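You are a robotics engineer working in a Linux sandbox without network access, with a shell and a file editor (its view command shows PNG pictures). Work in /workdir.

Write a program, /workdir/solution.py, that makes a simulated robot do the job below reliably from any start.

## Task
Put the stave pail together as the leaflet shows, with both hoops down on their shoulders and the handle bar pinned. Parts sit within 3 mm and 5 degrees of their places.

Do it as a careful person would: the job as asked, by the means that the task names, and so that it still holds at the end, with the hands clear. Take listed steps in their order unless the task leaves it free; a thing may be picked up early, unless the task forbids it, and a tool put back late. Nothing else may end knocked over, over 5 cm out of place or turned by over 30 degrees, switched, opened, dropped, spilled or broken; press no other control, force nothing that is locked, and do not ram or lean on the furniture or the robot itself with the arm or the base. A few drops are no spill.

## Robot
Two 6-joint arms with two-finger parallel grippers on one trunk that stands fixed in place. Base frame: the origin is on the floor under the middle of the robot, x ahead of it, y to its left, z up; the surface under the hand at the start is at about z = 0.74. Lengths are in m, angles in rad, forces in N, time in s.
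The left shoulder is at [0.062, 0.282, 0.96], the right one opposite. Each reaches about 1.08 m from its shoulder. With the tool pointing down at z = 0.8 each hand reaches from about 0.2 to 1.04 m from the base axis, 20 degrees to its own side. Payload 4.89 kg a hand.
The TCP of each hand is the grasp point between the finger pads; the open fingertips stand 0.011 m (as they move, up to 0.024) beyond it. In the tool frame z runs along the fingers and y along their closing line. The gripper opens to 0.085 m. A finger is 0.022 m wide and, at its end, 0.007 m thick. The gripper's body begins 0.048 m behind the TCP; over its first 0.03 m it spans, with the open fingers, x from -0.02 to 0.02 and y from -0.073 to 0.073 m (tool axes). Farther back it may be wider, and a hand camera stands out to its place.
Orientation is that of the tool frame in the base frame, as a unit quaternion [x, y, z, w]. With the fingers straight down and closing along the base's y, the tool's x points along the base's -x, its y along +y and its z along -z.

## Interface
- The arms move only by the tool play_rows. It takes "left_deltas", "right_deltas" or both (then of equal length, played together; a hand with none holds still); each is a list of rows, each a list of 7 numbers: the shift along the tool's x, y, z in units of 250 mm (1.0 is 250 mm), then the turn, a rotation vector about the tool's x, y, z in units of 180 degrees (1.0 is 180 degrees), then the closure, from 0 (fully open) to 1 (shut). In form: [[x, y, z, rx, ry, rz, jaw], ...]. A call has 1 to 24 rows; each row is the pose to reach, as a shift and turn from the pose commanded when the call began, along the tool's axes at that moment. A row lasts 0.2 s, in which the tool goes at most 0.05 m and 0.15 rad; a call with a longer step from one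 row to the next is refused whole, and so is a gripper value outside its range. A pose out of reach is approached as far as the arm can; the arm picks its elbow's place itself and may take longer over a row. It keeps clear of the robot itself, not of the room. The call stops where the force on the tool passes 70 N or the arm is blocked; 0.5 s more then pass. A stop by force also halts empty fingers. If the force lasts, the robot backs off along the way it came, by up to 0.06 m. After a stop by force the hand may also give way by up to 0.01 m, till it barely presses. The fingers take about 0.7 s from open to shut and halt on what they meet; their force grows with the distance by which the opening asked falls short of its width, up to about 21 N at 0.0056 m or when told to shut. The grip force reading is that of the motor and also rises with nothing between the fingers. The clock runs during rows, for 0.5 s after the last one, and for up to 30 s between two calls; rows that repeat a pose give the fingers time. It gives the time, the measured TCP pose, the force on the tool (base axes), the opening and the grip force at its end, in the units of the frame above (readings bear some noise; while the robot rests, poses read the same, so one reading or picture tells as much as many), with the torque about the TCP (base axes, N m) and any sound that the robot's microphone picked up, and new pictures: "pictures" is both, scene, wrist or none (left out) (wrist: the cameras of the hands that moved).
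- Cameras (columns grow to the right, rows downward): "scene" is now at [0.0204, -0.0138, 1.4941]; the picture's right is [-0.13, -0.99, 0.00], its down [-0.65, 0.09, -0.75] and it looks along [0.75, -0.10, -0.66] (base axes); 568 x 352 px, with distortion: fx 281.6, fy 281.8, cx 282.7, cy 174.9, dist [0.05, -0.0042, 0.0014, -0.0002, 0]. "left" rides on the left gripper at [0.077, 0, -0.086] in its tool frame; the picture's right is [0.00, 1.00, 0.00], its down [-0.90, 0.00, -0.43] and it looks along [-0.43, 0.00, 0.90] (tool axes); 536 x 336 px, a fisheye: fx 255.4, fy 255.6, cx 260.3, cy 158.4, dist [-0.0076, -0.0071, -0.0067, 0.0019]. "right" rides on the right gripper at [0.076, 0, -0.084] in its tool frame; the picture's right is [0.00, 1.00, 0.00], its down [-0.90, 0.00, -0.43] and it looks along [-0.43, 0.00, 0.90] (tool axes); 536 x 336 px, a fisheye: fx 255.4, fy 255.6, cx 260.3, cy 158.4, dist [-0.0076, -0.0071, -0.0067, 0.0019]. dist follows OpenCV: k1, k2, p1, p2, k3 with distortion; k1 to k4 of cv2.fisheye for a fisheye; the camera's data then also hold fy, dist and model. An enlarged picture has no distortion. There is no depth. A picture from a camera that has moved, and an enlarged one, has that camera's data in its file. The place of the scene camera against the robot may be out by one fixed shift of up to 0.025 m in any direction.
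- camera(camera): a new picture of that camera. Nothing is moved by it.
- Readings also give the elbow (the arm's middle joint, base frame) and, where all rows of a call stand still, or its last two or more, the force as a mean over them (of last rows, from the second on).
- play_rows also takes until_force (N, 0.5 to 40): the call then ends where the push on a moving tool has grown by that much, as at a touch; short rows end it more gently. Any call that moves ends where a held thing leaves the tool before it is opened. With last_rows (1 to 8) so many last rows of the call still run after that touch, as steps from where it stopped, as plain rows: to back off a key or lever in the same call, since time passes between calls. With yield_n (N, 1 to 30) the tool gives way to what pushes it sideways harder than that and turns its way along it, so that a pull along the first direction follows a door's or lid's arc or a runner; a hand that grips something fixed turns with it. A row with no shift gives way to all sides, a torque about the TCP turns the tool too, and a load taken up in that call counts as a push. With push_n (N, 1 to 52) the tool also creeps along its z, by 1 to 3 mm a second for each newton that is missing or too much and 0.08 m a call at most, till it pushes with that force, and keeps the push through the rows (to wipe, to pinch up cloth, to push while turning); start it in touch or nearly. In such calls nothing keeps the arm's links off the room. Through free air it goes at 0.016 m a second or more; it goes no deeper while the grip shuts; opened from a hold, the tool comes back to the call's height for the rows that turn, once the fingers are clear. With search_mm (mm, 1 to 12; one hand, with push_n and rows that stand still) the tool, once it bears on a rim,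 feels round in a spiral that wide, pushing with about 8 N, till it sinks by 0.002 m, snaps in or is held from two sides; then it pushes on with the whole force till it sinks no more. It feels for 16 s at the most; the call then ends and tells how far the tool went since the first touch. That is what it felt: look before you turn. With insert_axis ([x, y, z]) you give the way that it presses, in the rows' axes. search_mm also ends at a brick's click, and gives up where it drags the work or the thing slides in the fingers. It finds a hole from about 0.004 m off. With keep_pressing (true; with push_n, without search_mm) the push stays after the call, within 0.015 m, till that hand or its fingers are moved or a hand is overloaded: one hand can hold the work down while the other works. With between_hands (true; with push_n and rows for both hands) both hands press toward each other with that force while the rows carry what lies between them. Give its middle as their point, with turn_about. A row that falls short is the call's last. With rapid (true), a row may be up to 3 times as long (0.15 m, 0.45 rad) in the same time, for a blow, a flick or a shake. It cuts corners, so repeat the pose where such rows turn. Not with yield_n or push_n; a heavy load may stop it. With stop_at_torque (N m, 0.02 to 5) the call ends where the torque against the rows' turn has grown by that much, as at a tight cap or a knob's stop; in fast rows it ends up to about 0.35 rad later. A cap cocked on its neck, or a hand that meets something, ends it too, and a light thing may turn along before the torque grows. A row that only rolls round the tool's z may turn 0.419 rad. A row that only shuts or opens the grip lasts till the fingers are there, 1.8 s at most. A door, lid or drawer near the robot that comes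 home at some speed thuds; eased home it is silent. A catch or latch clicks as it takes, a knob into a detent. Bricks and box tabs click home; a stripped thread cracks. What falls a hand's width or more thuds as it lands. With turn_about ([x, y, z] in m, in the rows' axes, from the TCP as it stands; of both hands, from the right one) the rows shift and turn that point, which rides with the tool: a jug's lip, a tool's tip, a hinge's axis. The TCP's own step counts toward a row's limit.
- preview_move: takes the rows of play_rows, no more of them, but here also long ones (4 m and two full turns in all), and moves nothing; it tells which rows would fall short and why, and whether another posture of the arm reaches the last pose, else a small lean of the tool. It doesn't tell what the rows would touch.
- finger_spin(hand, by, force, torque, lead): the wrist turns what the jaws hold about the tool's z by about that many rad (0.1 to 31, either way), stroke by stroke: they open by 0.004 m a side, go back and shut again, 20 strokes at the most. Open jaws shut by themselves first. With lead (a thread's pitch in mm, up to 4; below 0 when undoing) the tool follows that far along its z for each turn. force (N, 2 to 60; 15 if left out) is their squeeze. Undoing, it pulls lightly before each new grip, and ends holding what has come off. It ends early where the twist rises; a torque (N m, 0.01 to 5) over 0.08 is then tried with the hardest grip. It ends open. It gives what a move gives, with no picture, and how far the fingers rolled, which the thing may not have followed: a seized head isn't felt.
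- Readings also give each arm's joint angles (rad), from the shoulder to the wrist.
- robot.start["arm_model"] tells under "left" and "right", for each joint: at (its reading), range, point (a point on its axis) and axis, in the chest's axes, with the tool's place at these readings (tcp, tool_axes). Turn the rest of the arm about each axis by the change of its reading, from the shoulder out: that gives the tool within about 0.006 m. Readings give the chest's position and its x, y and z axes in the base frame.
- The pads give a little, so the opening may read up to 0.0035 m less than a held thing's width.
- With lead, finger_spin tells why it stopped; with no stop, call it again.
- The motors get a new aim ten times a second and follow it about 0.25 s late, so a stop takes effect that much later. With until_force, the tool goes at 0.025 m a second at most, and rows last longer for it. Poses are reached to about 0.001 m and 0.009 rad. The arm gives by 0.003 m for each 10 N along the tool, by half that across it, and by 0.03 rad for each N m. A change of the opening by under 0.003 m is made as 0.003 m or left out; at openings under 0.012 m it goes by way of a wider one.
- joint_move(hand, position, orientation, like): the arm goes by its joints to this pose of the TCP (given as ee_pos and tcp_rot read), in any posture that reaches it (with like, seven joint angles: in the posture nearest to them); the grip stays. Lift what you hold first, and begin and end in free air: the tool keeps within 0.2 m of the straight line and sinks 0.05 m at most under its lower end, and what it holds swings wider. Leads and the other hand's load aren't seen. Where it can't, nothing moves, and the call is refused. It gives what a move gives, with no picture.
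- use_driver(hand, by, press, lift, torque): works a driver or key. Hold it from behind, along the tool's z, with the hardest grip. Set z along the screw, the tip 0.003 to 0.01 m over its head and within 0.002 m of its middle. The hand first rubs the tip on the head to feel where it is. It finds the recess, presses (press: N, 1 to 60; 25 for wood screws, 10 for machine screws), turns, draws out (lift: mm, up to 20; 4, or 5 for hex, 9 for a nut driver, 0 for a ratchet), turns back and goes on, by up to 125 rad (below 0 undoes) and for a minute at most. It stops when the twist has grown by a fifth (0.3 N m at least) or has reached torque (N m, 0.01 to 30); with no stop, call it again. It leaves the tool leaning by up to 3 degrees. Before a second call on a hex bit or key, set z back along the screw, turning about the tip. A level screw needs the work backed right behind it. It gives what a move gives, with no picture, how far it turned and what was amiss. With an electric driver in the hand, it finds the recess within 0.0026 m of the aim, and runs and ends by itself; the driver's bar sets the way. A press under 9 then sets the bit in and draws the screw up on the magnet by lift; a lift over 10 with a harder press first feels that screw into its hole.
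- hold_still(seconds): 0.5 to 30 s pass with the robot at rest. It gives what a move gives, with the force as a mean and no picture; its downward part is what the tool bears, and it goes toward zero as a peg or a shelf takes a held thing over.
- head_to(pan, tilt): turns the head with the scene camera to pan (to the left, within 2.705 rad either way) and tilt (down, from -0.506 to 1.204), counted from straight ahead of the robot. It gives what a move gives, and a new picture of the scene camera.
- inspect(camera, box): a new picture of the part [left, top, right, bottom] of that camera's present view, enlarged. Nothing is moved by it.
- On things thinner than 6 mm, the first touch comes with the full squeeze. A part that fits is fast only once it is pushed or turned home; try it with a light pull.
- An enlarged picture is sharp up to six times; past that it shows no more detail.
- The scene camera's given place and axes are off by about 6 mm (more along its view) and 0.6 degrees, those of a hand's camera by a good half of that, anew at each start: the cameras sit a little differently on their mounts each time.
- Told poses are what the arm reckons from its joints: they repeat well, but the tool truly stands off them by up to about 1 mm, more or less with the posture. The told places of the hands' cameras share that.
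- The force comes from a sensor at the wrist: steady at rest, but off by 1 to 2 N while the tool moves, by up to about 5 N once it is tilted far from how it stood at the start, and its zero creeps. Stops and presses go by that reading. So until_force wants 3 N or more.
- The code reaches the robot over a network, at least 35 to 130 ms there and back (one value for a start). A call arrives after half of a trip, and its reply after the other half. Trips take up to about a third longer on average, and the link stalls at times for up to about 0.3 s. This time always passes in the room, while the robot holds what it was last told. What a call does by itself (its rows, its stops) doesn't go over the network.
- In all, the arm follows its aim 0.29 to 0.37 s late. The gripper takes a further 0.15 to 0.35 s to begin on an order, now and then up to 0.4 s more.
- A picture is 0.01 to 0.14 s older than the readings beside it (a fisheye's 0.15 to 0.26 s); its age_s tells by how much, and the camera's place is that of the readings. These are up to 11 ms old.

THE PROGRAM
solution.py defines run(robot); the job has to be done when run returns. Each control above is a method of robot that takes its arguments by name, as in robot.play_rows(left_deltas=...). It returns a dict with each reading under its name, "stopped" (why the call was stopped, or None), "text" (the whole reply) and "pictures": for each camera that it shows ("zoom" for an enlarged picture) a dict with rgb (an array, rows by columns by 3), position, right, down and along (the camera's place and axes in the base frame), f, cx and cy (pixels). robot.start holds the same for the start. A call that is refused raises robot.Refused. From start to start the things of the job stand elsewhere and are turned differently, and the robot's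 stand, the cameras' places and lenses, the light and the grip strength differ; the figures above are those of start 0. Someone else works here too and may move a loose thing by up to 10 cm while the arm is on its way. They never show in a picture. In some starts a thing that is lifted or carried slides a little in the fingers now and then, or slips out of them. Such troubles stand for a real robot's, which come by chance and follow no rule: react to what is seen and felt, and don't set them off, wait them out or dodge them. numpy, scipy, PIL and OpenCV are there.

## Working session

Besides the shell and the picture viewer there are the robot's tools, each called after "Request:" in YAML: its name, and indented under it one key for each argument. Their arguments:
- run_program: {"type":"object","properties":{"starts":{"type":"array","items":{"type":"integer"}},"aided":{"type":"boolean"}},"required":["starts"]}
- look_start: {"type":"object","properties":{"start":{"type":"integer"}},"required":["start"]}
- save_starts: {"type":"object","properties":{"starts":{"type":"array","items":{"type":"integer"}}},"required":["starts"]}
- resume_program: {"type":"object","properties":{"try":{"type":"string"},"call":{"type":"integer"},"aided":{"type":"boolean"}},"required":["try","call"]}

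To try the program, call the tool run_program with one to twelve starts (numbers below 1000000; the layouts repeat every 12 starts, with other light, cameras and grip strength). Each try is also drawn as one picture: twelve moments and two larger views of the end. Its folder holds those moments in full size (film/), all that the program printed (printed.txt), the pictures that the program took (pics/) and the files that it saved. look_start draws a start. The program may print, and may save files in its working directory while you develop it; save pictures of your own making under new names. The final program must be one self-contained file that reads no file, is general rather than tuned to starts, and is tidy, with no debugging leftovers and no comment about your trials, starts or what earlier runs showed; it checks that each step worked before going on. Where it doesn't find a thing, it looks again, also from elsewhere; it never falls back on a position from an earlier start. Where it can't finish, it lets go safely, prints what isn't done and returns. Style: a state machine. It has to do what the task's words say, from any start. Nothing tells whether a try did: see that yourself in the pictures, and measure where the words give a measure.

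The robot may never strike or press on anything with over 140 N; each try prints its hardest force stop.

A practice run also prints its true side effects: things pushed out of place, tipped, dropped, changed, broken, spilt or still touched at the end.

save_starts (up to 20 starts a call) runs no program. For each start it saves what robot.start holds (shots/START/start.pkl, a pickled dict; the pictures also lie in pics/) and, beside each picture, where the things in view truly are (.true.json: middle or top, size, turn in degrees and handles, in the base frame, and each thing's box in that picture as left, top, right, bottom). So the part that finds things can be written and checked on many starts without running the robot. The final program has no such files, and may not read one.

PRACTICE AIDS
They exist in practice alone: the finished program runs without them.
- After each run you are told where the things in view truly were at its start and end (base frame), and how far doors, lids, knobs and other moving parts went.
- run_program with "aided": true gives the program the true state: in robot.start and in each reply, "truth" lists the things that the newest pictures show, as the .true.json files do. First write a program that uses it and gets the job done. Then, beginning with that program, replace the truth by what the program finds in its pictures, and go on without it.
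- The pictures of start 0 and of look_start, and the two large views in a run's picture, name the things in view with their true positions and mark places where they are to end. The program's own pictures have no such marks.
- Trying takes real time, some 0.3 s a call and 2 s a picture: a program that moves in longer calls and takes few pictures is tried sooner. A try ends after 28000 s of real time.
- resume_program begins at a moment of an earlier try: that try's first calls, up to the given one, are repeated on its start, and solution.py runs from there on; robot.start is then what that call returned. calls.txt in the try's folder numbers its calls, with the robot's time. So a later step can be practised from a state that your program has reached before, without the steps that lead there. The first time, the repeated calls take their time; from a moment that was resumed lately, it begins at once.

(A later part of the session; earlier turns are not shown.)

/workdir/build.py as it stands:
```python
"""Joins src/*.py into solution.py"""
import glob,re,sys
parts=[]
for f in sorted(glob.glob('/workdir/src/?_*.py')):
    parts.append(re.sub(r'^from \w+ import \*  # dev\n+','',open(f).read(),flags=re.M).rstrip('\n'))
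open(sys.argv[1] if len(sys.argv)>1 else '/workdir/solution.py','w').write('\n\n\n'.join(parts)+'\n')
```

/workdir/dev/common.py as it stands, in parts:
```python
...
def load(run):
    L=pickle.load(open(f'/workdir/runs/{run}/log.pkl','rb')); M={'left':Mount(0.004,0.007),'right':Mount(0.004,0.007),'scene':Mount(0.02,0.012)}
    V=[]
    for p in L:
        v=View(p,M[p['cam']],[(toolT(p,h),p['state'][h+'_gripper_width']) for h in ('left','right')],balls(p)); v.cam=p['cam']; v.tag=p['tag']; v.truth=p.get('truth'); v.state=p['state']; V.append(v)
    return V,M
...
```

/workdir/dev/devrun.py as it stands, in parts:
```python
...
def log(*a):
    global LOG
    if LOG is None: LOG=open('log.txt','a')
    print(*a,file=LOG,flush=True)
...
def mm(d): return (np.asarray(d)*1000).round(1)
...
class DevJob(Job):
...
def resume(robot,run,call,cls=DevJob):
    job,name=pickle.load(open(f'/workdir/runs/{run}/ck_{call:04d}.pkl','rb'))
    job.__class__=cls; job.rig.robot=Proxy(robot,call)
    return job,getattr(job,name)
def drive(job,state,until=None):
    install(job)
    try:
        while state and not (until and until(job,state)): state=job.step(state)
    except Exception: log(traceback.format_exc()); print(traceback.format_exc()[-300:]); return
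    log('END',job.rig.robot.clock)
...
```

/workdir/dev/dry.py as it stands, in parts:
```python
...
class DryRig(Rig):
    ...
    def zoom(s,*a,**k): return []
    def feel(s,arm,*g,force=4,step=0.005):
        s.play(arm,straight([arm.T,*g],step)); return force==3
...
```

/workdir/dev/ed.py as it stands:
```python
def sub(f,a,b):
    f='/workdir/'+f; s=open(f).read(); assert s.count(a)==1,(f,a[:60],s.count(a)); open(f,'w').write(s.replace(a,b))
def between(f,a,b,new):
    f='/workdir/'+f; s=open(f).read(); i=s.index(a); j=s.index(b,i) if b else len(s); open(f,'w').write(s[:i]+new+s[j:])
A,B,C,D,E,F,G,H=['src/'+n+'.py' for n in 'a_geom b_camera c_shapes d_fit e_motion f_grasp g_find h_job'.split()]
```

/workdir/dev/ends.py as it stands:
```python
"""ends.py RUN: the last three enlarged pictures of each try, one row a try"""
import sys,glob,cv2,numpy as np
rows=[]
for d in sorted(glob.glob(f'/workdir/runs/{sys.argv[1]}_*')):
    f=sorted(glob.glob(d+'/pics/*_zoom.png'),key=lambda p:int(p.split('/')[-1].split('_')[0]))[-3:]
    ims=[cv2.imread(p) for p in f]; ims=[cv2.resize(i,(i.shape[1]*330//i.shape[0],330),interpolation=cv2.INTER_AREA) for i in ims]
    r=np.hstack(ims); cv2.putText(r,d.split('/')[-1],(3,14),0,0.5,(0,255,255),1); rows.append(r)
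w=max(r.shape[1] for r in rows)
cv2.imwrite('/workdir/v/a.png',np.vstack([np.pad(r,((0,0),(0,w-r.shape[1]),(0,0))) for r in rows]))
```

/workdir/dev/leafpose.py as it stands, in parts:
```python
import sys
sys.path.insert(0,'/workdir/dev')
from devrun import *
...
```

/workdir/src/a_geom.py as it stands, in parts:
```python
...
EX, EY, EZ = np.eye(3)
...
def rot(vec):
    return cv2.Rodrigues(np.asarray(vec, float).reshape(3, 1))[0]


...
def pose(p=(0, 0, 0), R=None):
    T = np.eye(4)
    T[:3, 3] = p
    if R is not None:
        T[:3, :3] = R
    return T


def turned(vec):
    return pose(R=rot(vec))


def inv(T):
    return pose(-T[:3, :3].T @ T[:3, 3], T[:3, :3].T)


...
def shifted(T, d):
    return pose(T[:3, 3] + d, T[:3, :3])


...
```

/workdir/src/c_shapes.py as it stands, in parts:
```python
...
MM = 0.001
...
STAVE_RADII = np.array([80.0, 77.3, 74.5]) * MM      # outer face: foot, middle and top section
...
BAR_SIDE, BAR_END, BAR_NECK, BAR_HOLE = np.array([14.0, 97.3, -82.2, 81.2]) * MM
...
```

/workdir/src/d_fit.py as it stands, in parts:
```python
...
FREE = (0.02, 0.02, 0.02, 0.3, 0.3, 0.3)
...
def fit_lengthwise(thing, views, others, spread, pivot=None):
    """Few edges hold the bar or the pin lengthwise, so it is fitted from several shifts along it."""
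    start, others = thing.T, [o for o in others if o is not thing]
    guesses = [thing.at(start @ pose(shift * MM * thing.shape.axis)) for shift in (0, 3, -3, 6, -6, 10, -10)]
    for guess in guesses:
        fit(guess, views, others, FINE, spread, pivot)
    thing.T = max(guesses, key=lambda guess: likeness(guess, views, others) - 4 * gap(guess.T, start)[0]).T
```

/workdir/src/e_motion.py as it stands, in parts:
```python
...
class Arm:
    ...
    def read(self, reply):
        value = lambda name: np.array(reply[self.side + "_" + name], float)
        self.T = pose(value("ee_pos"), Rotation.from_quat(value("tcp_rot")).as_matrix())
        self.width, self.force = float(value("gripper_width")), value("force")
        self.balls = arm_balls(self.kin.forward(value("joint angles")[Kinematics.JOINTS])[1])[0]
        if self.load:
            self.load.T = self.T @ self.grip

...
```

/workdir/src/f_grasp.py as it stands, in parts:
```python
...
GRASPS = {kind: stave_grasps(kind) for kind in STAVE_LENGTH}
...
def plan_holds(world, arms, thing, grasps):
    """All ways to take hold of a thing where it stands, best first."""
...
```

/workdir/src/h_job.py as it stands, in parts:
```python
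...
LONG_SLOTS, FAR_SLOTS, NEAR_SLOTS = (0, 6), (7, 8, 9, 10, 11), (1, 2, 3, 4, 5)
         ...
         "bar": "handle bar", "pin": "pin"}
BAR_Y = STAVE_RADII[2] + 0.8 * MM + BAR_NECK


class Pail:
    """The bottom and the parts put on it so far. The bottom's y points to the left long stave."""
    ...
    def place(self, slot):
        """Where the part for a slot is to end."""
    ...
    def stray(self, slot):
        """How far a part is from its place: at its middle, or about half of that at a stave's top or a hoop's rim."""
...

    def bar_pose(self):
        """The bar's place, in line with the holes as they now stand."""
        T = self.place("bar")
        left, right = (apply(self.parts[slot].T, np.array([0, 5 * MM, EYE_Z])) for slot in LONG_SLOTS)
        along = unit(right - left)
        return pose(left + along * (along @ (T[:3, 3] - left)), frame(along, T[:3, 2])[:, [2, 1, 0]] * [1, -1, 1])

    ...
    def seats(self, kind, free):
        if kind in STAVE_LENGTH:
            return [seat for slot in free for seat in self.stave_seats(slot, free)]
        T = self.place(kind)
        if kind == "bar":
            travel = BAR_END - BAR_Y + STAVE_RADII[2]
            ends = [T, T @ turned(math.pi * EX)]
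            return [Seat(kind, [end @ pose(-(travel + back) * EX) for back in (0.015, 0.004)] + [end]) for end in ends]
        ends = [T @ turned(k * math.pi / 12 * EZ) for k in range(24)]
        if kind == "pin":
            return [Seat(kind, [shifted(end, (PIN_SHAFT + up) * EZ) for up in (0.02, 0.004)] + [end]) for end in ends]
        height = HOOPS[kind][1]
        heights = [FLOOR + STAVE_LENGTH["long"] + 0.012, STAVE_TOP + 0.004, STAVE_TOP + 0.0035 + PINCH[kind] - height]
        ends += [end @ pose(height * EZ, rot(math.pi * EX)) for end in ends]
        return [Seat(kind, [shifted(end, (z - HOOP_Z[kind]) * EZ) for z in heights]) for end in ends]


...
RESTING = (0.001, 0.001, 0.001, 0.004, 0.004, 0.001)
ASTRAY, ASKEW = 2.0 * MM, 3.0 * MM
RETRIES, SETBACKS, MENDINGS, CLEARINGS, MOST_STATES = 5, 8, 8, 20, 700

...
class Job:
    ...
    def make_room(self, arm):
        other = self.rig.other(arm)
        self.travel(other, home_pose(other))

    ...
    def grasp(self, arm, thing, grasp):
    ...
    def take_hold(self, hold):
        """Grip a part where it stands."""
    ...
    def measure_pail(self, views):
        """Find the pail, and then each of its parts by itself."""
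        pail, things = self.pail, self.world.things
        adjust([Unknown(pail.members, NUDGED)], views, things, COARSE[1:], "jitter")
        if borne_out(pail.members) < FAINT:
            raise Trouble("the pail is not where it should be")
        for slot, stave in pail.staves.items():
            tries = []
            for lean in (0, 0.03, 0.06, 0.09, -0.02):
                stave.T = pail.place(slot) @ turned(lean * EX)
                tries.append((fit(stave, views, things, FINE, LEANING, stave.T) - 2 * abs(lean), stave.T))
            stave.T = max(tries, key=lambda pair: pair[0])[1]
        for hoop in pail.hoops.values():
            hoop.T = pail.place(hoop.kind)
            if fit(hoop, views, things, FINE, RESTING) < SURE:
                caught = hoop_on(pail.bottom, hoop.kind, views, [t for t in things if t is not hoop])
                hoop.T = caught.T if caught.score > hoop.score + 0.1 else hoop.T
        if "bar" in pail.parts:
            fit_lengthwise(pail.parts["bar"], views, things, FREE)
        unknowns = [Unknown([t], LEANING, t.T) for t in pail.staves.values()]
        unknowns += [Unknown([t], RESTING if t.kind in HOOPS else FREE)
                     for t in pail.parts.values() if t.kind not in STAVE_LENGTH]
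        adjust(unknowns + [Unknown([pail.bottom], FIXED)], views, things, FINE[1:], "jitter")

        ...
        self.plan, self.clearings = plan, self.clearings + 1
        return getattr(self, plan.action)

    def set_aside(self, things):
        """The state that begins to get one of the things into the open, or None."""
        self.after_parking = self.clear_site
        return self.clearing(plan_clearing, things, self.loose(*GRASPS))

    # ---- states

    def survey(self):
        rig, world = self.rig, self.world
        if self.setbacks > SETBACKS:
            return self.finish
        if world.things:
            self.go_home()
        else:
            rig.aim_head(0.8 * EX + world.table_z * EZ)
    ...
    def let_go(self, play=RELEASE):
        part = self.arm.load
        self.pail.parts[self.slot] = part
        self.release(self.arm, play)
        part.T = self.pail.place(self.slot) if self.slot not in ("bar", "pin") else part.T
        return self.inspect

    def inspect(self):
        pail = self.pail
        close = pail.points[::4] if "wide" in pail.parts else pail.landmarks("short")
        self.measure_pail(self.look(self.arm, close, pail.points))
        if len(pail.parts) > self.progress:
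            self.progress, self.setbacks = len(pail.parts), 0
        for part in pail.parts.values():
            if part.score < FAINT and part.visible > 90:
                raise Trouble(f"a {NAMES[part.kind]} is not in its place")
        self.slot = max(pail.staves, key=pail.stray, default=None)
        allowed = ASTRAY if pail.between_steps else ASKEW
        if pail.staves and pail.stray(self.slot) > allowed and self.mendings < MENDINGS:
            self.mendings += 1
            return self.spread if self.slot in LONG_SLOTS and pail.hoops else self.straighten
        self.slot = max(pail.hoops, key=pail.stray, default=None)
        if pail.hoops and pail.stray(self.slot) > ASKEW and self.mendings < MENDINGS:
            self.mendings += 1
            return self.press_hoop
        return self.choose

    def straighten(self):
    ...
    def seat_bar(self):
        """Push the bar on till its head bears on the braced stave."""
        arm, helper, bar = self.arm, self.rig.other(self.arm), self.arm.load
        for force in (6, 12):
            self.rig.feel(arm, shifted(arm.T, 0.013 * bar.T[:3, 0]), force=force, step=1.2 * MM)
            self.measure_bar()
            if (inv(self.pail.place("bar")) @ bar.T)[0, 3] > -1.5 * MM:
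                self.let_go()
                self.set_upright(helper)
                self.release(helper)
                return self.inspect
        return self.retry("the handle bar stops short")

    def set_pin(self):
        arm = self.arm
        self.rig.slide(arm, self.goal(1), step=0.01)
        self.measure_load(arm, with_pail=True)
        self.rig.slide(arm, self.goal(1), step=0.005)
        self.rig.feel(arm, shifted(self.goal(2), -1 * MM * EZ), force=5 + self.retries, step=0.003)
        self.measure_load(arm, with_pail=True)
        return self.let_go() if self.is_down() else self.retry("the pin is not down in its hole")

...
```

View /workdir/v/a.png

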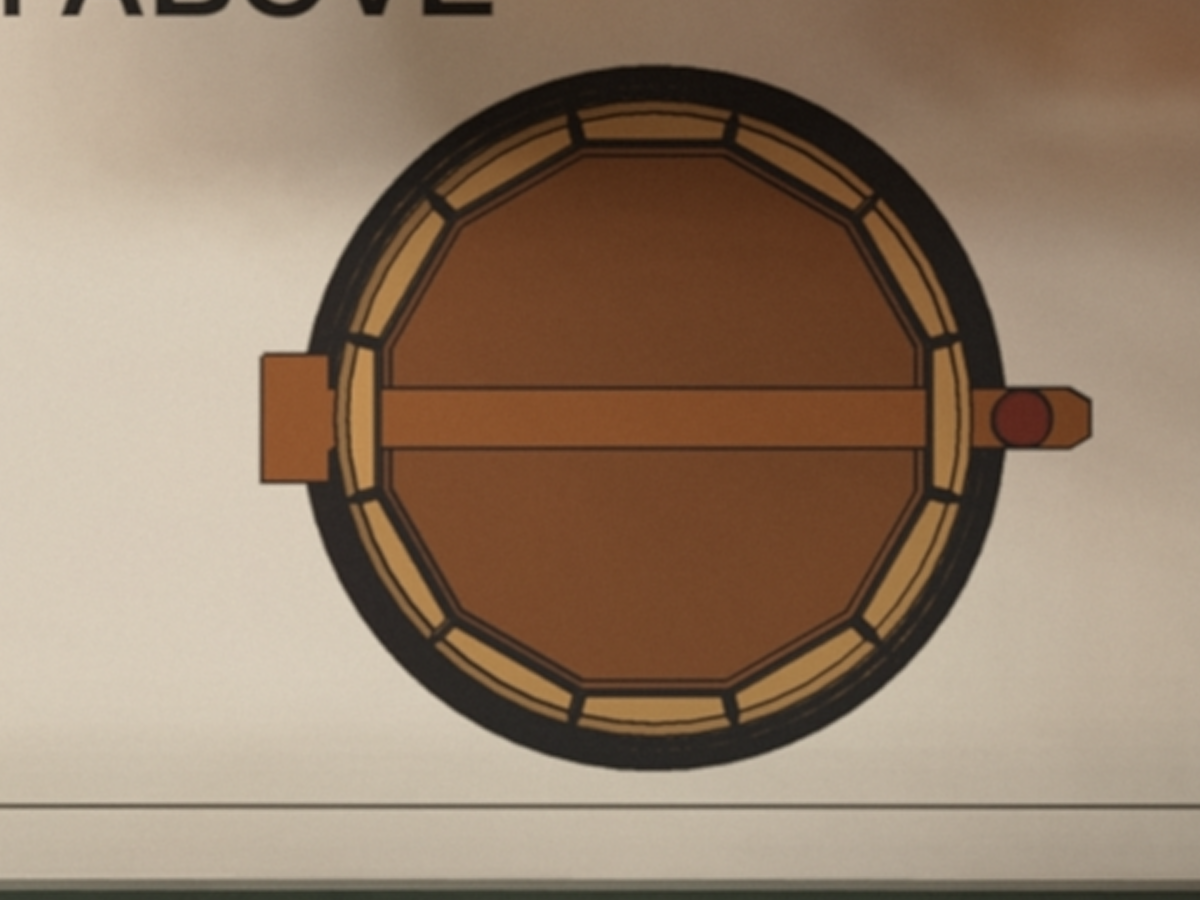

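```bash
cd /workdir && sed -n 1,135p src/f_grasp.py; grep -n "def plan_holds" -A24 src/f_grasp.py; grep -h "sticks\|stops short" runs/0[3-4]*/log.txt runs/0[3-4]*/printed.txt | cut -c1-150
```

```text
from e_motion import *  # dev

# ------------------------------------------------------------------- grasps

class Grasp:
    """The tool's pose in a part's frame. With a `final` grasp the part can be put in its place."""

    def __init__(self, tip, along, closing, width, cost, final):
        self.T = pose(tip - along * fingertip(width), np.column_stack([np.cross(closing, along), closing, along]))
        self.width, self.cost, self.final = width, cost, final


def both_ways(tip, along, closing, width, cost, final=False):
    return [Grasp(np.asarray(tip, float), along, side * closing, width, cost, final) for side in (1, -1)]


def degrees(*angles):
    return [math.radians(a) * side for a in angles for side in ((1, -1) if a else (1,))]


BALANCE = {kind: 0.455 * length for kind, length in STAVE_LENGTH.items()}


def width_grasps(kind):
    """From edge to edge of a stave."""
    grasps = []
    for z in np.array([8, 22, 55, 70, 100, 130, 165] if kind == "long" else [8, 20, 30, 55, 65, 108]) * MM:
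        corner = max(stave_outline(STAVE_RADII[np.searchsorted(SHOULDERS, z)]), key=lambda point: point[0])
        for face, lean in itertools.product((1, -1), degrees(0, 15, 30, 45)):
            for deep in np.array([10, 7, 4.5, 2.5] + [0.8, -1.5] * (face > 0)) * MM:
                tip = [0, corner[1] + face * (deep - 11 * MM * abs(math.sin(lean))), z]
                cost = 12 * abs(z - BALANCE[kind]) + lean ** 2 + 150 * max(7 * MM - deep, 0)
                grasps += both_ways(tip, face * EY * math.cos(lean) + EZ * math.sin(lean), EX, 2 * corner[0], cost)
    return grasps


def stave_grasps(kind):
    top, long = STAVE_LENGTH[kind], kind == "long"
    thick = STAVE_RADII - APOTHEM
    grasps = width_grasps(kind)
    for tilt in degrees(0, 15, 30, 45, 60, 75, 90):
        along = np.array([math.sin(tilt), 0, -math.cos(tilt)])
        reach = (15 if long else 13 - 3 * abs(math.sin(2 * tilt))) * MM
        for aside in np.array([0, 4, -4, 8, -8]) * MM:
            centre = np.array([aside, thick[2] / 2, top - (22 if long else 14) * MM])
            grasps += both_ways(centre + reach * along, along, EY, thick[2], 1.2 * tilt ** 2 + 50 * abs(aside), True)
    for lean in degrees(0, 15, 30, 45):
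        along = np.array([0, math.sin(lean), -math.cos(lean)])
        grasps += both_ways([0, 5 * MM, top - 12 * MM] + 10 * MM * along, along, EX, 38 * MM, 1 + lean ** 2)
    for lean in degrees(0, 15, 30, 45, 60, 90, 120, 135, 150, 165) + [math.pi]:
        along = np.array([math.cos(lean), 0, math.sin(lean)])
        for section, z in enumerate(np.array([20, 65, 106][:2 + long]) * MM):
            for deep in np.array([12, 4, -4]) * MM:
                if math.sin(lean) > -0.8 and (abs(math.sin(lean)) < 0.6 or section == 0):
                    cost = 12 * abs(z - BALANCE[kind]) + 50 * (12 * MM - deep)
                    grasps += both_ways([0, thick[section] / 2, z] + deep * along, along, EY, thick[section], cost)
    return grasps


def crown_grasps(kind):
    """Shallow grasps on the top of a stave that stands in the pail."""
    thick, grasps = STAVE_RADII[2] - APOTHEM, []
    for tilt in degrees(0, 15, 30):
        along = np.array([math.sin(tilt), 0, -math.cos(tilt)])
        tip = [0, thick / 2, STAVE_LENGTH[kind] - 10.5 * MM + 9 * MM * abs(math.sin(tilt))]
        grasps += both_ways(tip, along, EY, thick, 4 * tilt ** 2)
    return grasps


def brace_grasps():
    """Across the top of a long stave in the pail, clear of the bar and of a hand on the bar's head."""
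    grasps = []
    for lean in degrees(20, 30, 45):
        along, across = np.array([[0, math.sin(lean), -math.cos(lean)], [0, math.cos(lean), math.sin(lean)]])
        corner = STAVE_LENGTH["long"] * EZ + np.array([0, 11, -18] if lean > 0 else [0, 18, -24]) * MM
        grasps += both_ways(corner - 11 * MM * across, along, EX, 38 * MM, 0.0)
    return grasps


PINCH = {"wide": 11 * MM, "narrow": 9 * MM}


def rim_grasps(radius, height, depth, faces):
    grasps = []
    for out in map(heading, np.arange(24) * math.pi / 12):
        for face in faces:
            for tilt in degrees(0, 20):
                along = -face * EZ * math.cos(tilt) + np.cross(EZ, out) * math.sin(tilt)
                z = height / 2 + face * (height / 2 - depth + 11 * MM * abs(math.sin(tilt)))
                grasps += both_ways((radius - MM) * out + z * EZ, along, out, 2 * MM, 8 * tilt ** 2, True)
    return grasps


def bar_grasps():
    grasps = []
    for face in (1, -1):
        for tilt in np.radians([0, 10, 20, 30]):
            along = np.array([math.sin(tilt), 0, -face * math.cos(tilt)])
            z = -face * (4.7 * MM - 11 * MM * math.sin(tilt))
            x = BAR_NECK - 3.5 * MM - 11 * MM * math.cos(tilt)
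            grasps += both_ways([x, 0, z], along, EY, 30 * MM, 5 * tilt ** 2, True)
    for closing, down in ((EY, EZ), (EY, -EZ), (EZ, EY), (EZ, -EY)):
        for tilt in degrees(0, 30):
            for x in (0.0, -0.03, 0.03, 0.06):
                tip = x * EX + (4.5 * MM - 11 * MM * abs(math.sin(tilt))) * down
                grasps += both_ways(tip, down * math.cos(tilt) + EX * math.sin(tilt), closing, BAR_SIDE,
                                    10 * abs(x) + tilt ** 2)
    return grasps


def pin_grasps():
    grasps = []
    for out in map(heading, np.arange(24) * math.pi / 12):
        closing = np.cross(EZ, out)
        grasps += both_ways((PIN_SHAFT + 15 * MM) * EZ, -EZ, closing, 2 * PIN_HEAD_R, 0.0, True)
        for tilt, deep in itertools.product(np.radians([35, 45, 55, 65, 75]), (5.2 * MM, 4 * MM)):
            tip = (11 * MM * math.cos(tilt) - deep) * out + (PIN_SHAFT + 3 * MM + 11 * MM * math.sin(tilt)) * EZ
            grasps += both_ways(tip, -out * math.sin(tilt) - EZ * math.cos(tilt), closing, 2 * PIN_HEAD_R,
                                300 * (5.2 * MM - deep), True)
    return grasps


GRASPS = {kind: stave_grasps(kind) for kind in STAVE_LENGTH}
GRASPS.update({kind: rim_grasps(*HOOPS[kind], PINCH[kind], (1, -1)) for kind in HOOPS})
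GRASPS.update(bottom=rim_grasps(RIM, RIM_TOP, 8 * MM, (1,)), bar=bar_grasps(), pin=pin_grasps())


# ------------------------------------------------------------------ planning

class Seat:
    """A place for a part and the poses by which it gets there from free air.

    `helper` is the hold that the other hand has to take, `sight` are points on lines of sight that should stay free.
    """

236:def plan_holds(world, arms, thing, grasps):
237-    """All ways to take hold of a thing where it stands, best first."""
238-    space, holds = Space(world, [thing] + [arm.load for arm in arms]), []
239-    for arm in arms:
240-        for cost, grasp in pick_options(world, arm, thing, grasps):
241-            hold = examine_pick(space, arm, thing, grasp)
242-            if hold and hold.cost < math.inf:
243-                hold.cost += cost
244-                hold.stance = Stance(arm, thing.T @ grasp.T, grasp.width)
245-                holds.append(hold)
246-    return sorted(holds, key=lambda hold: hold.cost)
247-
248-
249-RELEASE = 9 * MM
250-
251-
252-def plan_seat(space, arm, shape, grip, width, seats, slack=0.0):
253-    """The best seat for a part that is held with the tool pose `grip` in its frame. `slack` eases the margins."""
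254-    def examine(seat):
255-        tools = seat.way @ grip
256-        if seat.helper and not all(seat.helper.stance.leaves_room(arm, T, width, 3 * MM - slack) for T in tools[::-1]):
257-            return None
258-        if space.load_gap(shape, seat.way[0]) < 6 * MM - slack:
259-            return None
260-        if space.arm_gaps(arm.kin, arm.kin.inverse(tools)[0], width).min() < 0.012 - slack:
!! retry [563] the handle bar sticks [-34.4   0.6  -0.3  -1.9   5.4 -17.9]
Once more: the handle bar sticks
```

```bash
cd /workdir && cp -r src src_bak6 && cat > /tmp/e.py <<'E'
import sys; sys.path.insert(0,'/workdir/dev')
from ed import *
sub(H,'''BAR_Y = STAVE_RADII[2] + 0.8 * MM + BAR_NECK
''','''BAR_Y, BAR_PLAY = -5.3 * MM, 1.6 * MM                # the bar's place, and from there on till its head bears
''')
sub(H,'''            travel = BAR_END - BAR_Y + STAVE_RADII[2]
            ends = [T, T @ turned(math.pi * EX)]
''','''            travel = BAR_END - BAR_Y + BAR_PLAY + STAVE_RADII[2]
            ends = [T @ pose(BAR_PLAY * EX, rot(roll * EX)) for roll in (0, math.pi)]
''')
sub(H,'''    def bar_pose(self):
''','''    def shortfall(self, bar):
        """How far the bar has yet to go lengthwise to be at its place."""
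        return -(inv(self.place("bar")) @ bar.T)[0, 3]

    def bar_pose(self):
''')
sub(H,'''            if (inv(self.pail.place("bar")) @ bar.T)[0, 3] > -1.5 * MM:
''','''            if self.pail.shortfall(bar) < 0.5 * MM:
''')
sub(H,'''        self.slot = max(pail.staves, key=pail.stray, default=None)
        allowed = ASTRAY if pail.between_steps else ASKEW
        if pail.staves and pail.stray(self.slot) > allowed and self.mendings < MENDINGS:
            self.mendings += 1
            return self.spread if self.slot in LONG_SLOTS and pail.hoops else self.straighten
        self.slot = max(pail.hoops, key=pail.stray, default=None)
        if pail.hoops and pail.stray(self.slot) > ASKEW and self.mendings < MENDINGS:
            self.mendings += 1
            return self.press_hoop
        return self.choose
''','''        state = self.mendings < MENDINGS and self.mending()
        self.mendings += bool(state)
        return state or self.choose
''')
sub(H,'''    # ---- states
''','''    def mending(self):
        """The state that puts right a fitted part which is off its place, or None."""
        pail = self.pail
        self.slot = max(pail.staves, key=pail.stray, default=None)
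        if pail.staves and pail.stray(self.slot) > (ASTRAY if pail.between_steps else ASKEW):
            return self.spread if self.slot in LONG_SLOTS and pail.hoops else self.straighten
        self.slot = max(pail.hoops, key=pail.stray, default=None)
        if pail.hoops and pail.stray(self.slot) > ASKEW:
            return self.press_hoop
        self.slot = "bar"
        if "bar" in pail.parts and abs(pail.shortfall(pail.parts["bar"])) > SLID:
            return self.slide_bar
        return None

    # ---- states
''')
sub(H,'''ASTRAY, ASKEW = 2.0 * MM, 3.0 * MM
''','''ASTRAY, SLID, ASKEW = 2.0 * MM, 2.5 * MM, 3.0 * MM
''')
sub(H,'''    def set_pin(self):
''','''    def slide_bar(self):
        """Grip the fitted bar between the long staves and move it lengthwise to its place."""
        pail, bar = self.pail, self.pail.parts["bar"]
        holds = plan_holds(self.world, self.rig.arms, bar, [grasp for grasp in GRASPS["bar"] if not grasp.final])
        if not holds:
            return self.choose
        self.arm = holds[0].arm
        self.make_room(self.arm)
        self.take_hold(holds[0])
        self.rig.feel(self.arm, shifted(self.arm.T, pail.shortfall(bar) * bar.T[:3, 0]))
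        if "pin" in pail.parts:
            pail.parts["pin"].T = pail.place("pin")
        return self.let_go()

    def set_pin(self):
''')
E
python /tmp/e.py && python build.py && grep -n "inspect\|seat_bar\|END\|pick" runs/037_start66/log.txt | tail -8; grep -n "inspect\|seat_bar\|END\|pick" runs/037_start62/log.txt | tail -8; grep -n "def pick_options" -A22 src/f_grasp.py;  grep -n "def examine_pick" -A26 src/f_grasp.py
```

```text
310:[1119] t=1858 cpu=358 inspect 
320:[1133] t=1874 cpu=361 inspect 
326:[1136] t=1874 cpu=363 pick left bar [0.509 0.078 0.747] final=True cost=1.1 along=[ 0.34  0.   -0.94] closing=[0. 1. 0.] z=21 open=50 park=False
336:[1169] t=1930 cpu=367 seat_bar 
339:[1178] t=1941 cpu=368 inspect 
345:[1181] t=1941 cpu=369 pick right pin [ 0.619 -0.484  0.747] final=True cost=0.9 along=[-0.91 -0.   -0.42] closing=[-0. -1. -0.] z=50 open=34 park=False
358:[1209] t=1980 cpu=372 inspect 
365:END 1987.3
232:[453] t=618 cpu=83 seat_bar 
235:[462] t=628 cpu=83 inspect 
241:[465] t=628 cpu=85 pick right pin [ 0.555 -0.13   0.747] final=True cost=0.9 along=[-0.91 -0.   -0.42] closing=[-0. -1. -0.] z=50 open=34 park=False
244:!! TROUBLE [475] pick: the fingers did not close on the pin [39.2, 33.9]
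249:[541] t=765 cpu=114 inspect 
255:[544] t=765 cpu=116 pick right pin [ 0.606 -0.094  0.747] final=True cost=0.9 along=[-0.91 -0.   -0.42] closing=[-0. -1. -0.] z=50 open=34 park=False
268:[573] t=800 cpu=118 inspect 
275:END 806.0
191:def pick_options(world, arm, thing, grasps):
192-    """The grasps that the arm reaches from above, with what they cost."""
193-    if not grasps:
194-        return []
195-    T = thing.T @ np.reshape([g.T for g in grasps], (-1, 4, 4))
196-    q, ok = arm.kin.inverse(T)
197-    ok &= (T[:, 2, 2] < -0.3) & arm.kin.inverse(backed(T, 0.05))[1] & arm.kin.inverse(pose(0.03 * EZ) @ T)[1]
198-    pads = np.array([[11 * MM, g.width / 2 + 11 * MM, fingertip(g.width + 8 * MM)] for g in grasps])
199-    ok &= T[:, 2, 3] - (np.abs(T[:, 2, :3]) * pads).sum(1) > world.table_z
200-    cost = strain(q) + 1.5 * (1 + T[:, 2, 2]) + sum(2.0 * (np.abs(T - miss).max((1, 2)) < 0.2) for miss in thing.misses)
201-    return [(cost[k] + grasps[k].cost, grasps[k]) for k in np.nonzero(ok)[0]]
202-
203-
204-def examine_pick(space, arm, thing, grasp):
205-    T = thing.T @ grasp.T
206-    corners = apply(T, np.vstack([gripper_corners(grasp.width + play) for play in (0, 8 * MM)]))
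207-    if space.world.room_gaps(corners).min() < 1.0 * MM:
208-        return None
209-    closed = min(space.hand_gap(T, grasp.width, 7 * MM), space.hand_gap(shifted(T, 0.025 * EZ), grasp.width, 7 * MM))
210-    if closed < 1.2 * MM or space.arm_gaps(arm.kin, arm.joints(T), OPEN)[0] < 0.012:
211-        return None
212-
213-    def examine(play):
204:def examine_pick(space, arm, thing, grasp):
205-    T = thing.T @ grasp.T
206-    corners = apply(T, np.vstack([gripper_corners(grasp.width + play) for play in (0, 8 * MM)]))
207-    if space.world.room_gaps(corners).min() < 1.0 * MM:
208-        return None
209-    closed = min(space.hand_gap(T, grasp.width, 7 * MM), space.hand_gap(shifted(T, 0.025 * EZ), grasp.width, 7 * MM))
210-    if closed < 1.2 * MM or space.arm_gaps(arm.kin, arm.joints(T), OPEN)[0] < 0.012:
211-        return None
212-
213-    def examine(play):
214-        gaps = [space.hand_gap(backed(T, back), grasp.width + play, 7 * MM) for back in (0, 0.02, 0.05)]
215-        if space.world.room_gaps(apply(T, gripper_corners(grasp.width + play))).min() < 1.3 * MM:
216-            return None
217-        return Choice(tightness(min(closed, *gaps)), action="pick", arm=arm, thing=thing, grasp=grasp,
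218-                      opening=grasp.width + play)
219-
220-    return cheapest([(0.0, 20 * MM), (0.3, 13 * MM), (1.5, 8 * MM)], examine)
221-
222-
223-class Stance:
224-    """An arm imagined at a pose."""
225-
226-    def __init__(self, arm, T, width):
227-        self.arm, self.T, self.width = arm, T, width
228-        self.balls = arm_balls(arm.kin.forward(arm.joints(T))[1])[0]
229-        self.space = Space(World(), beside=self)
230-
```

```bash
cd /workdir && ls runs/037_start62/ck_046* && cat > solution.py <<'E'
import sys
sys.path.insert(0,'/workdir/dev')
from devrun import *
def spoil(job,by):
    job.slot='bar'; keep=Pail.shortfall
    Pail.shortfall=lambda s,bar: keep(s,bar)-by
    job.slide_bar(); Pail.shortfall=keep
    bar=job.pail.parts['bar']; bar.T=bar.T@pose(by*EX)
    if 'pin' in job.pail.parts: job.pail.parts['pin'].T=job.pail.place('pin')
    log('SPOILT',by)
def run(robot):
    job,state=resume(robot,'037_start62',462)
    drive(job,state,lambda j,s:s==j.choose)
    spoil(job,0.007)
    drive(job,job.inspect,lambda j,s:s==j.finish)
    spoil(job,0.0035)
    drive(job,job.inspect)
E
```

```text
runs/037_start62/ck_0462.pkl
runs/037_start62/ck_0465.pkl
```

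Request:
resume_program:
  try: "037_start62"
  call: 462
  aided: true

```text
start 62: the program ran to its end; ended at 810 s after 150 calls; force stops 0; side effects: none; picture: runs/046_start62/film.png
truly, at the start (base frame, m): pail bottom middle [0.681, 0.1, 0.754], turned 79.0 degrees; short stave middle [0.88, -0.048, 0.8], turned 72.0 degrees; short stave middle [0.668, -0.039, 0.8], turned 42.0 degrees; short stave middle [0.781, -0.312, 0.8], turned -37.0 degrees; long stave middle [0.77, -0.092, 0.838], turned -171.0 degrees; short stave middle [0.618, -0.125, 0.8], turned 30.0 degrees; short stave middle [0.591, -0.051, 0.8], turned 25.0 degrees; short stave middle [0.834, 0.007, 0.8], turned 7.0 degrees; short stave middle [0.845, 0.095, 0.8], turned -36.0 degrees; short stave middle [0.882, 0.305, 0.8], turned 38.0 degrees; long stave middle [0.891, 0.396, 0.746], turned -23.0 degrees; short stave middle [0.873, 0.458, 0.8], turned -50.0 degrees; short stave middle [0.82, 0.294, 0.809], turned -85.0 degrees; wide hoop middle [0.58, 0.383, 0.752], turned -59.0 degrees; narrow hoop middle [0.588, -0.267, 0.747], turned 167.0 degrees; handle bar middle [0.531, 0.149, 0.747], turned -89.0 degrees
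truly, at the end (base frame, m): pail bottom middle [0.681, 0.1, 0.754], turned 79.0 degrees; short stave middle [0.628, 0.148, 0.814], turned -131.0 degrees; short stave middle [0.611, 0.114, 0.814], turned -101.0 degrees; short stave middle [0.659, 0.168, 0.814], turned -162.0 degrees; long stave middle [0.697, 0.17, 0.843], turned 168.0 degrees; short stave middle [0.613, 0.077, 0.814], turned -71.0 degrees; short stave middle [0.735, 0.052, 0.814], turned 48.0 degrees; short stave middle [0.752, 0.085, 0.814], turned 78.0 degrees; short stave middle [0.75, 0.122, 0.814], turned 109.0 degrees; short stave middle [0.705, 0.031, 0.814], turned 19.0 degrees; long stave middle [0.668, 0.029, 0.843], turned -9.0 degrees; short stave middle [0.634, 0.046, 0.814], turned -41.0 degrees; short stave middle [0.73, 0.154, 0.814], turned 139.0 degrees; wide hoop middle [0.682, 0.099, 0.808], turned -24.0 degrees; narrow hoop middle [0.681, 0.1, 0.849], turned -173.0 degrees; handle bar middle [0.682, 0.096, 0.909], turned -102.0 degrees
The pail is together.
```

```bash
cd /workdir && python build.py; cut -c1-260 runs/046_start62/log.txt | grep -v "adj " | sed 's/{0: \([0-9.]*\), 6: \([0-9.]*\).*.wide/{0: \1 6: \2 wide/'; python dev/ends.py 046
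```

```text
[462] t=0 cpu=0 inspect 
   stray {0: 0.6 6: 0.8 wide': 0.77, 'narrow': 0.66, 'bar': 0.82}
   truth [('pail', [0.681, 0.1, 0.754], 0), ('long', [0.696, 0.17, 0.843], 0), ('long', [0.667, 0.029, 0.843], 1), ('wide', [0.681, 0.1, 0.808], 0), ('narr', [0.681, 0.1, 0.85], 0), ('hand', [0.68, 0.094, 0.909], 0)]
END 0
   closed 473 14.1 [-1.   0.2  0. ]
SPOILT 0.007
[476] t=646 cpu=4 inspect 
   stray {0: 1.1 6: 0.7 wide': 0.76, 'narrow': 0.66, 'bar': 0.84}
   truth [('pail', [0.681, 0.1, 0.754], 0), ('long', [0.696, 0.171, 0.843], 1), ('long', [0.667, 0.03, 0.843], 0), ('wide', [0.681, 0.1, 0.808], 0), ('narr', [0.682, 0.1, 0.85], 0), ('hand', [0.682, 0.101, 0.909], 0)]
[479] t=646 cpu=5 slide_bar 
   closed 487 14.1 [-0.9 -0.3  0.4]
[490] t=662 cpu=7 inspect 
   stray {0: 1.2 6: 0.6 wide': 0.76, 'narrow': 0.67, 'bar': 0.83}
   truth [('pail', [0.681, 0.1, 0.754], 0), ('long', [0.696, 0.171, 0.843], 1), ('long', [0.667, 0.029, 0.843], 0), ('wide', [0.681, 0.1, 0.808], 0), ('narr', [0.681, 0.1, 0.85], 0), ('hand', [0.682, 0.097, 0.909], 0)]
[493] t=662 cpu=9 straighten slot 7
   closed 501 9.9 [ 1.6 -0.5 -0.3]
[504] t=682 cpu=11 inspect 
   stray {0: 0.5 6: 0.5 wide': 0.65, 'narrow': 0.61, 'bar': 0.87}
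   truth [('pail', [0.681, 0.1, 0.754], 0), ('long', [0.696, 0.17, 0.843], 0), ('long', [0.667, 0.03, 0.843], 0), ('wide', [0.681, 0.1, 0.808], 0), ('narr', [0.682, 0.099, 0.85], 0), ('hand', [0.682, 0.098, 0.909], 0)]
[507] t=682 cpu=13 slide_bar 
   closed 515 14.1 [-1.1  0.1  0.1]
[518] t=702 cpu=15 inspect 
   stray {0: 0.5 6: 0.7 wide': 0.74, 'narrow': 0.63, 'bar': 0.83}
   truth [('pail', [0.681, 0.1, 0.754], 0), ('long', [0.696, 0.171, 0.843], 0), ('long', [0.667, 0.03, 0.843], 0), ('wide', [0.681, 0.1, 0.808], 0), ('narr', [0.682, 0.1, 0.85], 0), ('hand', [0.682, 0.097, 0.909], 0)]
[521] t=702 cpu=16 slide_bar 
   closed 529 14.1 [-0.9  0.1  0.4]
[532] t=718 cpu=19 inspect 
   stray {0: 0.7 6: 0.8 wide': 0.71, 'narrow': 0.64, 'bar': 0.84}
   truth [('pail', [0.681, 0.1, 0.754], 0), ('long', [0.696, 0.171, 0.843], 0), ('long', [0.667, 0.03, 0.843], 0), ('wide', [0.682, 0.099, 0.808], 0), ('narr', [0.682, 0.1, 0.85], 0), ('hand', [0.682, 0.097, 0.909], 0)]
[535] t=718 cpu=20 slide_bar 
   closed 543 14.1 [-1.1  0.1  0.8]
[546] t=733 cpu=22 inspect 
   stray {0: 0.5 6: 0.7 wide': 0.72, 'narrow': 0.65, 'bar': 0.84}
   truth [('pail', [0.681, 0.1, 0.754], 0), ('long', [0.696, 0.171, 0.843], 0), ('long', [0.668, 0.029, 0.843], 0), ('wide', [0.682, 0.099, 0.808], 0), ('narr', [0.681, 0.1, 0.85], 0), ('hand', [0.682, 0.096, 0.909], 0)]
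[549] t=733 cpu=24 slide_bar 
   closed 557 14.1 [-0.9  0.   0.2]
[560] t=748 cpu=26 inspect 
   stray {0: 0.7 6: 0.7 wide': 0.71, 'narrow': 0.65, 'bar': 0.85}
   truth [('pail', [0.681, 0.1, 0.754], 0), ('long', [0.697, 0.171, 0.843], 0), ('long', [0.668, 0.029, 0.843], 0), ('wide', [0.682, 0.099, 0.808], 0), ('narr', [0.681, 0.1, 0.85], 0), ('hand', [0.682, 0.096, 0.909], 0)]
[563] t=748 cpu=28 choose 
[563] t=748 cpu=28 pick right pin [ 0.555 -0.13   0.747] final=True cost=0.9 along=[-0.91 -0.   -0.42] closing=[-0. -1. -0.] z=50 open=34 park=False
   closed 572 13.6 [-1.   0.6 -0.3]
[576] t=766 cpu=29 carry 
[582] t=776 cpu=30 set_pin slot pin
   down True [   -0.9     0.2    -0.3   -16.2    -7.2 -1834.3]
[593] t=786 cpu=31 inspect 
   stray {0: 0.4 6: 0.6 wide': 0.76, 'narrow': 0.68, 'bar': 0.83, 'pin': 0.85}
   truth [('pail', [0.681, 0.1, 0.754], 0), ('long', [0.697, 0.17, 0.843], 0), ('long', [0.668, 0.029, 0.843], 0), ('wide', [0.682, 0.099, 0.808], 0), ('narr', [0.681, 0.1, 0.85], 0), ('hand', [0.682, 0.096, 0.909], 0)]
[596] t=786 cpu=33 choose 
END 785.5
   closed 604 14.1 [-0.5  0.4  0. ]
SPOILT 0.0035
[607] t=803 cpu=36 inspect 
   stray {0: 0.2 6: 0.5 wide': 0.66, 'narrow': 0.66, 'bar': 0.8, 'pin': 0.79}
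   truth [('pail', [0.681, 0.1, 0.754], 0), ('long', [0.697, 0.17, 0.843], 0), ('long', [0.668, 0.029, 0.843], 0), ('wide', [0.682, 0.099, 0.808], 0), ('narr', [0.681, 0.1, 0.849], 0), ('hand', [0.682, 0.096, 0.909], 0)]
[610] t=803 cpu=37 choose 
[610] t=803 cpu=37 finish 
END 810.2
```

```bash
cd /workdir; cmp solution.py <(python -c "print(open('solution.py').read(),end='')") ; head -c 300 solution.py; cat > /tmp/sf.py <<'E'
import sys
sys.path.insert(0,'/workdir/dev')
from devrun import *
for f in sorted(glob.glob(f'/workdir/runs/{sys.argv[1]}/ck_*.pkl')):
    job,name=pickle.load(open(f,'rb')); P=job.pail
    if 'bar' in P.parts:
        b=P.parts['bar']; print(f[-8:-4],name,'short %.1f'%(P.shortfall(b)*1000),mm(b.middle),mm(P.bottom.middle),'stray %.1f'%(1000*P.stray('bar')),job.mendings,job.arm.side)
E
python /tmp/sf.py 046_start62; grep "adj " runs/046_start62/log.txt | cut -c1-230 | sed -n 1,24p
```

```text
import contextlib
import copy
import functools
import itertools
import math

import cv2
import numpy as np
from scipy import ndimage
from scipy.sparse import csgraph
from scipy.spatial import ConvexHull, cKDTree
from scipy.spatial.transform import Rotation

# ----------------------------------------0462 inspect short -1.5 [680.7  93.2 911.2] [682.1  99.8 753.9] stray 1.5 0 left
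0476 inspect short -0.2 [681.   95.4 910.1] [682.6 100.7 753.9] stray 1.0 0 right
0479 slide_bar short 6.5 [683.1 101.7 909.9] [683.  100.5 753.9] stray 6.6 1 right
0490 inspect short -0.1 [682.2  95.2 909.8] [682.7 100.6 753.9] stray 1.3 1 right
0493 straighten short 3.4 [682.3  98.6 910. ] [682.4 100.4 753.9] stray 3.6 2 right
0504 inspect short 3.1 [682.8  98.  909.3] [682.5 100.3 753.9] stray 3.6 2 left
0507 slide_bar short 3.4 [682.9  99.2 909.3] [682.8 101.2 753.9] stray 3.8 3 left
0518 inspect short 0.2 [682.4  95.3 910.3] [682.7 100.5 753.9] stray 1.0 3 right
0521 slide_bar short 3.3 [682.9  98.6 909.8] [682.9 100.6 753.9] stray 3.5 4 right
0532 inspect short 0.3 [682.4  95.4 909.5] [682.8 100.4 753.9] stray 1.6 4 right
0535 slide_bar short 3.2 [682.6  98.4 909.9] [682.6 100.6 753.9] stray 3.4 5 right
0546 inspect short 0.3 [681.8  95.4 910. ] [682.7 100.4 753.9] stray 1.1 5 right
0549 slide_bar short 2.6 [683.1  97.7 909.9] [683.1 100.4 753.9] stray 2.9 6 right
0560 inspect short -0.6 [682.9  94.5 910.2] [682.8 100.5 753.9] stray 1.6 6 right
0563 pick short 2.4 [682.9  97.5 909.9] [682.7 100.5 753.9] stray 2.7 6 right
0576 carry short 2.4 [682.9  97.5 909.9] [682.7 100.5 753.9] stray 2.7 6 right
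0582 set_pin short 2.2 [682.5  97.3 909.9] [682.3 100.4 753.9] stray 2.6 6 right
0593 inspect short 1.6 [683.3  95.3 909.9] [682.5  99.3 753.9] stray 2.6 6 right
0596 choose short 1.7 [682.9  96.5 909.9] [682.9 100.2 753.9] stray 2.1 6 right
0607 inspect short 0.1 [682.   95.3 910.2] [682.8 100.4 753.9] stray 0.9 6 right
0610 finish short 1.9 [682.1  96.7 909.9] [682.6 100.1 753.9] stray 2.2 6 right
   adj 465 3 views bottom [-0.3 -0.2  0.  -0.  -0.  -0.4] s=0.56 v=174
   adj 465 3 views long [-0.4 -0.1  0.1  0.6  1.3  2.7] s=0.74 v=199 | long [ 0.  -0.2 -0.1 -2.3  1.2  0. ] s=0.80 v=104 | short [ 0.2  0.  -0.  -0.1  2.1 -1.9] s=0.36 v=23
   adj 470 3 views bottom [ 0.8  1.1 -0.  -0.   0.   1.5] s=0.66 v=208
   adj 470 3 views long [-0.2 -0.1 -0.1 -0.8  0.9 -0.1] s=0.65 v=171 | long [-0.2 -0.2 -0.1 -0.5  1.2 -1.2] s=0.74 v=144 | short [ 0.  -0.   0.   2.2 -0.9 -2.5] s=0.37 v=46
   adj 479 3 views bottom [ 0.4 -0.3 -0.   0.   0.   0. ] s=0.64 v=214
   adj 479 3 views long [-0.2 -0.2  0.  -1.5  1.3  1.6] s=0.73 v=155 | long [-0.1 -0.1 -0.1 -0.3  0.6  0.7] s=0.81 v=141 | short [ 0.   0.   0.  -0.4 -1.3  0.4] s=0.31 v=29
   adj 484 3 views bottom [-0.3  0.1 -0.  -0.   0.   0.3] s=0.65 v=216
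   adj 484 3 views long [ 0.1 -0.1 -0.  -1.  -0.5  1.2] s=0.64 v=196 | long [-0.  -0.1 -0.1 -0.3  0.3  0.9] s=0.79 v=141 | short [ 0.   0.   0.  -0.6  0.1  4.5] s=0.40 v=43
   adj 493 3 views bottom [-0.3 -0.1 -0.   0.  -0.  -1.5] s=0.65 v=214
   adj 493 3 views long [-0.2 -0.1  0.  -0.9  0.9  1.5] s=0.65 v=171 | long [ 0.  -0.1 -0.1 -1.7 -0.3  0.1] s=0.82 v=112 | short [-0.  -0.   0.  -2.4  0.5 -1. ] s=0.31 v=55
   adj 498 3 views bottom [ 0.1 -0.1 -0.   0.  -0.   0.2] s=0.79 v=125
   adj 498 3 views long [-0.2 -0.  -0.1  0.8  0.6  0.3] s=0.69 v=119 | long [ 0.1 -0.1  0.  -0.9 -0.4  1.7] s=0.66 v=142 | short [ 0.1 -0.1  0.1 -4.2  1.8 -2.3] s=0.51 v=58
   adj 507 3 views bottom [ 0.2  0.8 -0.  -0.  -0.   1.2] s=0.75 v=144
   adj 507 3 views long [-0.3  0.  -0.2  0.1  2.4  2.8] s=0.63 v=170 | long [ 0.1 -0.1 -0.   0.2 -1.7  3.3] s=0.71 v=166 | short [ 0.3 -0.  -0.   0.9  3.8  1.9] s=0.47 v=80
   adj 512 3 views bottom [-0.  -0.7 -0.  -0.   0.   0.8] s=0.67 v=210
   adj 512 3 views long [-0.  -0.1  0.  -1.1  0.6  2. ] s=0.66 v=173 | long [-0.2 -0.1 -0.1 -0.4  0.9  0.6] s=0.81 v=130 | short [-0.1 -0.  -0.   2.7 -1.5 -5.4] s=0.36 v=17
   adj 521 3 views bottom [ 0.1  0.1 -0.  -0.  -0.   0.9] s=0.67 v=212
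   adj 521 3 views long [-0.1  0.1 -0.1 -0.8 -0.4  0.9] s=0.62 v=172 | long [-0.1 -0.1 -0.1  0.2  1.3  0.3] s=0.80 v=128 | short [-0.2 -0.   0.   3.4 -3.   2.2] s=0.27 v=33
   adj 526 3 views bottom [-0.1 -0.2 -0.   0.   0.  -0.1] s=0.66 v=210
   adj 526 3 views long [ 0.1  0.1 -0.  -0.1 -0.4  1.6] s=0.65 v=190 | long [-0.1 -0.1 -0.1 -0.6  0.5  0.7] s=0.83 v=129 | short [-0.2 -0.   0.  -1.  -2.4 -3. ] s=0.27 v=25
   adj 535 3 views bottom [-0.2  0.2  0.  -0.   0.   0.2] s=0.65 v=212
   adj 535 3 views long [ 0.   0.1 -0.   0.1 -0.   0.1] s=0.63 v=166 | long [-0.1 -0.2 -0.1 -1.1  0.3 -1.3] s=0.83 v=127 | short [-0.1 -0.   0.  -0.3 -1.3 -2.7] s=0.28 v=16
   adj 540 3 views bottom [ 0.1 -0.2 -0.   0.   0.  -0.3] s=0.66 v=211
   adj 540 3 views long [-0.   0.  -0.   0.1  0.8  0.6] s=0.62 v=185 | long [-0.1 -0.1 -0.1 -0.9  0.6  0.1] s=0.80 v=130 | short [-0.2 -0.   0.   0.5 -2.  -2.1] s=0.29 v=19
```

```bash
cd /workdir && cat > /tmp/e.py <<'E'
import sys; sys.path.insert(0,'/workdir/dev')
from ed import *
sub(H,'''abs(pail.shortfall(pail.parts["bar"])) > SLID:''','''pail.shortfall(pail.parts["bar"]) > SLID:''')
sub(H,'''        """Grip the fitted bar between the long staves and move it lengthwise to its place."""''',
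'''        """Grip the fitted bar between the long staves and push it home, farther by as much as they may give."""''')
sub(H,'''        self.rig.feel(self.arm, shifted(self.arm.T, pail.shortfall(bar) * bar.T[:3, 0]))
        if "pin" in pail.parts:
            pail.parts["pin"].T = pail.place("pin")
''','''        self.rig.feel(self.arm, shifted(self.arm.T, (pail.shortfall(bar) + 4 * MM) * bar.T[:3, 0]), step=0.002)
''')
sub(H,'''        if "bar" in pail.parts:
            fit_lengthwise(pail.parts["bar"], views, things, FREE)
''','''        if "bar" in pail.parts:
            fit_lengthwise(pail.parts["bar"], views, things, FREE)
        if "pin" in pail.parts:
            pin = pail.parts["pin"]
            pin.T = shifted(pin.T, (pail.place("pin") - pin.T)[:3, 3] * [1, 1, 0])
''')
E
python /tmp/e.py && cat > solution.py <<'E'
import sys
sys.path.insert(0,'/workdir/dev')
from devrun import *
def spoil(job,by):
    job.slot='bar'; keep=Pail.shortfall
    Pail.shortfall=lambda s,bar: keep(s,bar)-by-0.004
    job.slide_bar(); Pail.shortfall=keep
    bar=job.pail.parts['bar']; bar.T=bar.T@pose(by*EX)
    log('SPOILT',by)
class J(DevJob):
    def let_go(s,*a):
        if s.slot=='bar':
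            s.rig.zoom('scene',s.pail.points)
            log('   HELD',[(t['name'][:4],t['centre'],t['tilt']) for t in s.rig.robot.truth if t['name'] in('long stave','pail bottom','handle bar','narrow hoop')], s.rig.robot.last[s.arm.side+'_force'])
        return DevJob.let_go(s,*a)
def run(robot):
    job,state=resume(robot,'037_start62',462,J)
    drive(job,state,lambda j,s:s==j.choose)
    spoil(job,0.007)
    drive(job,job.inspect,lambda j,s:s==j.finish)
    spoil(job,0.0065)
    drive(job,job.inspect)
E
```

```text
(no output)
```

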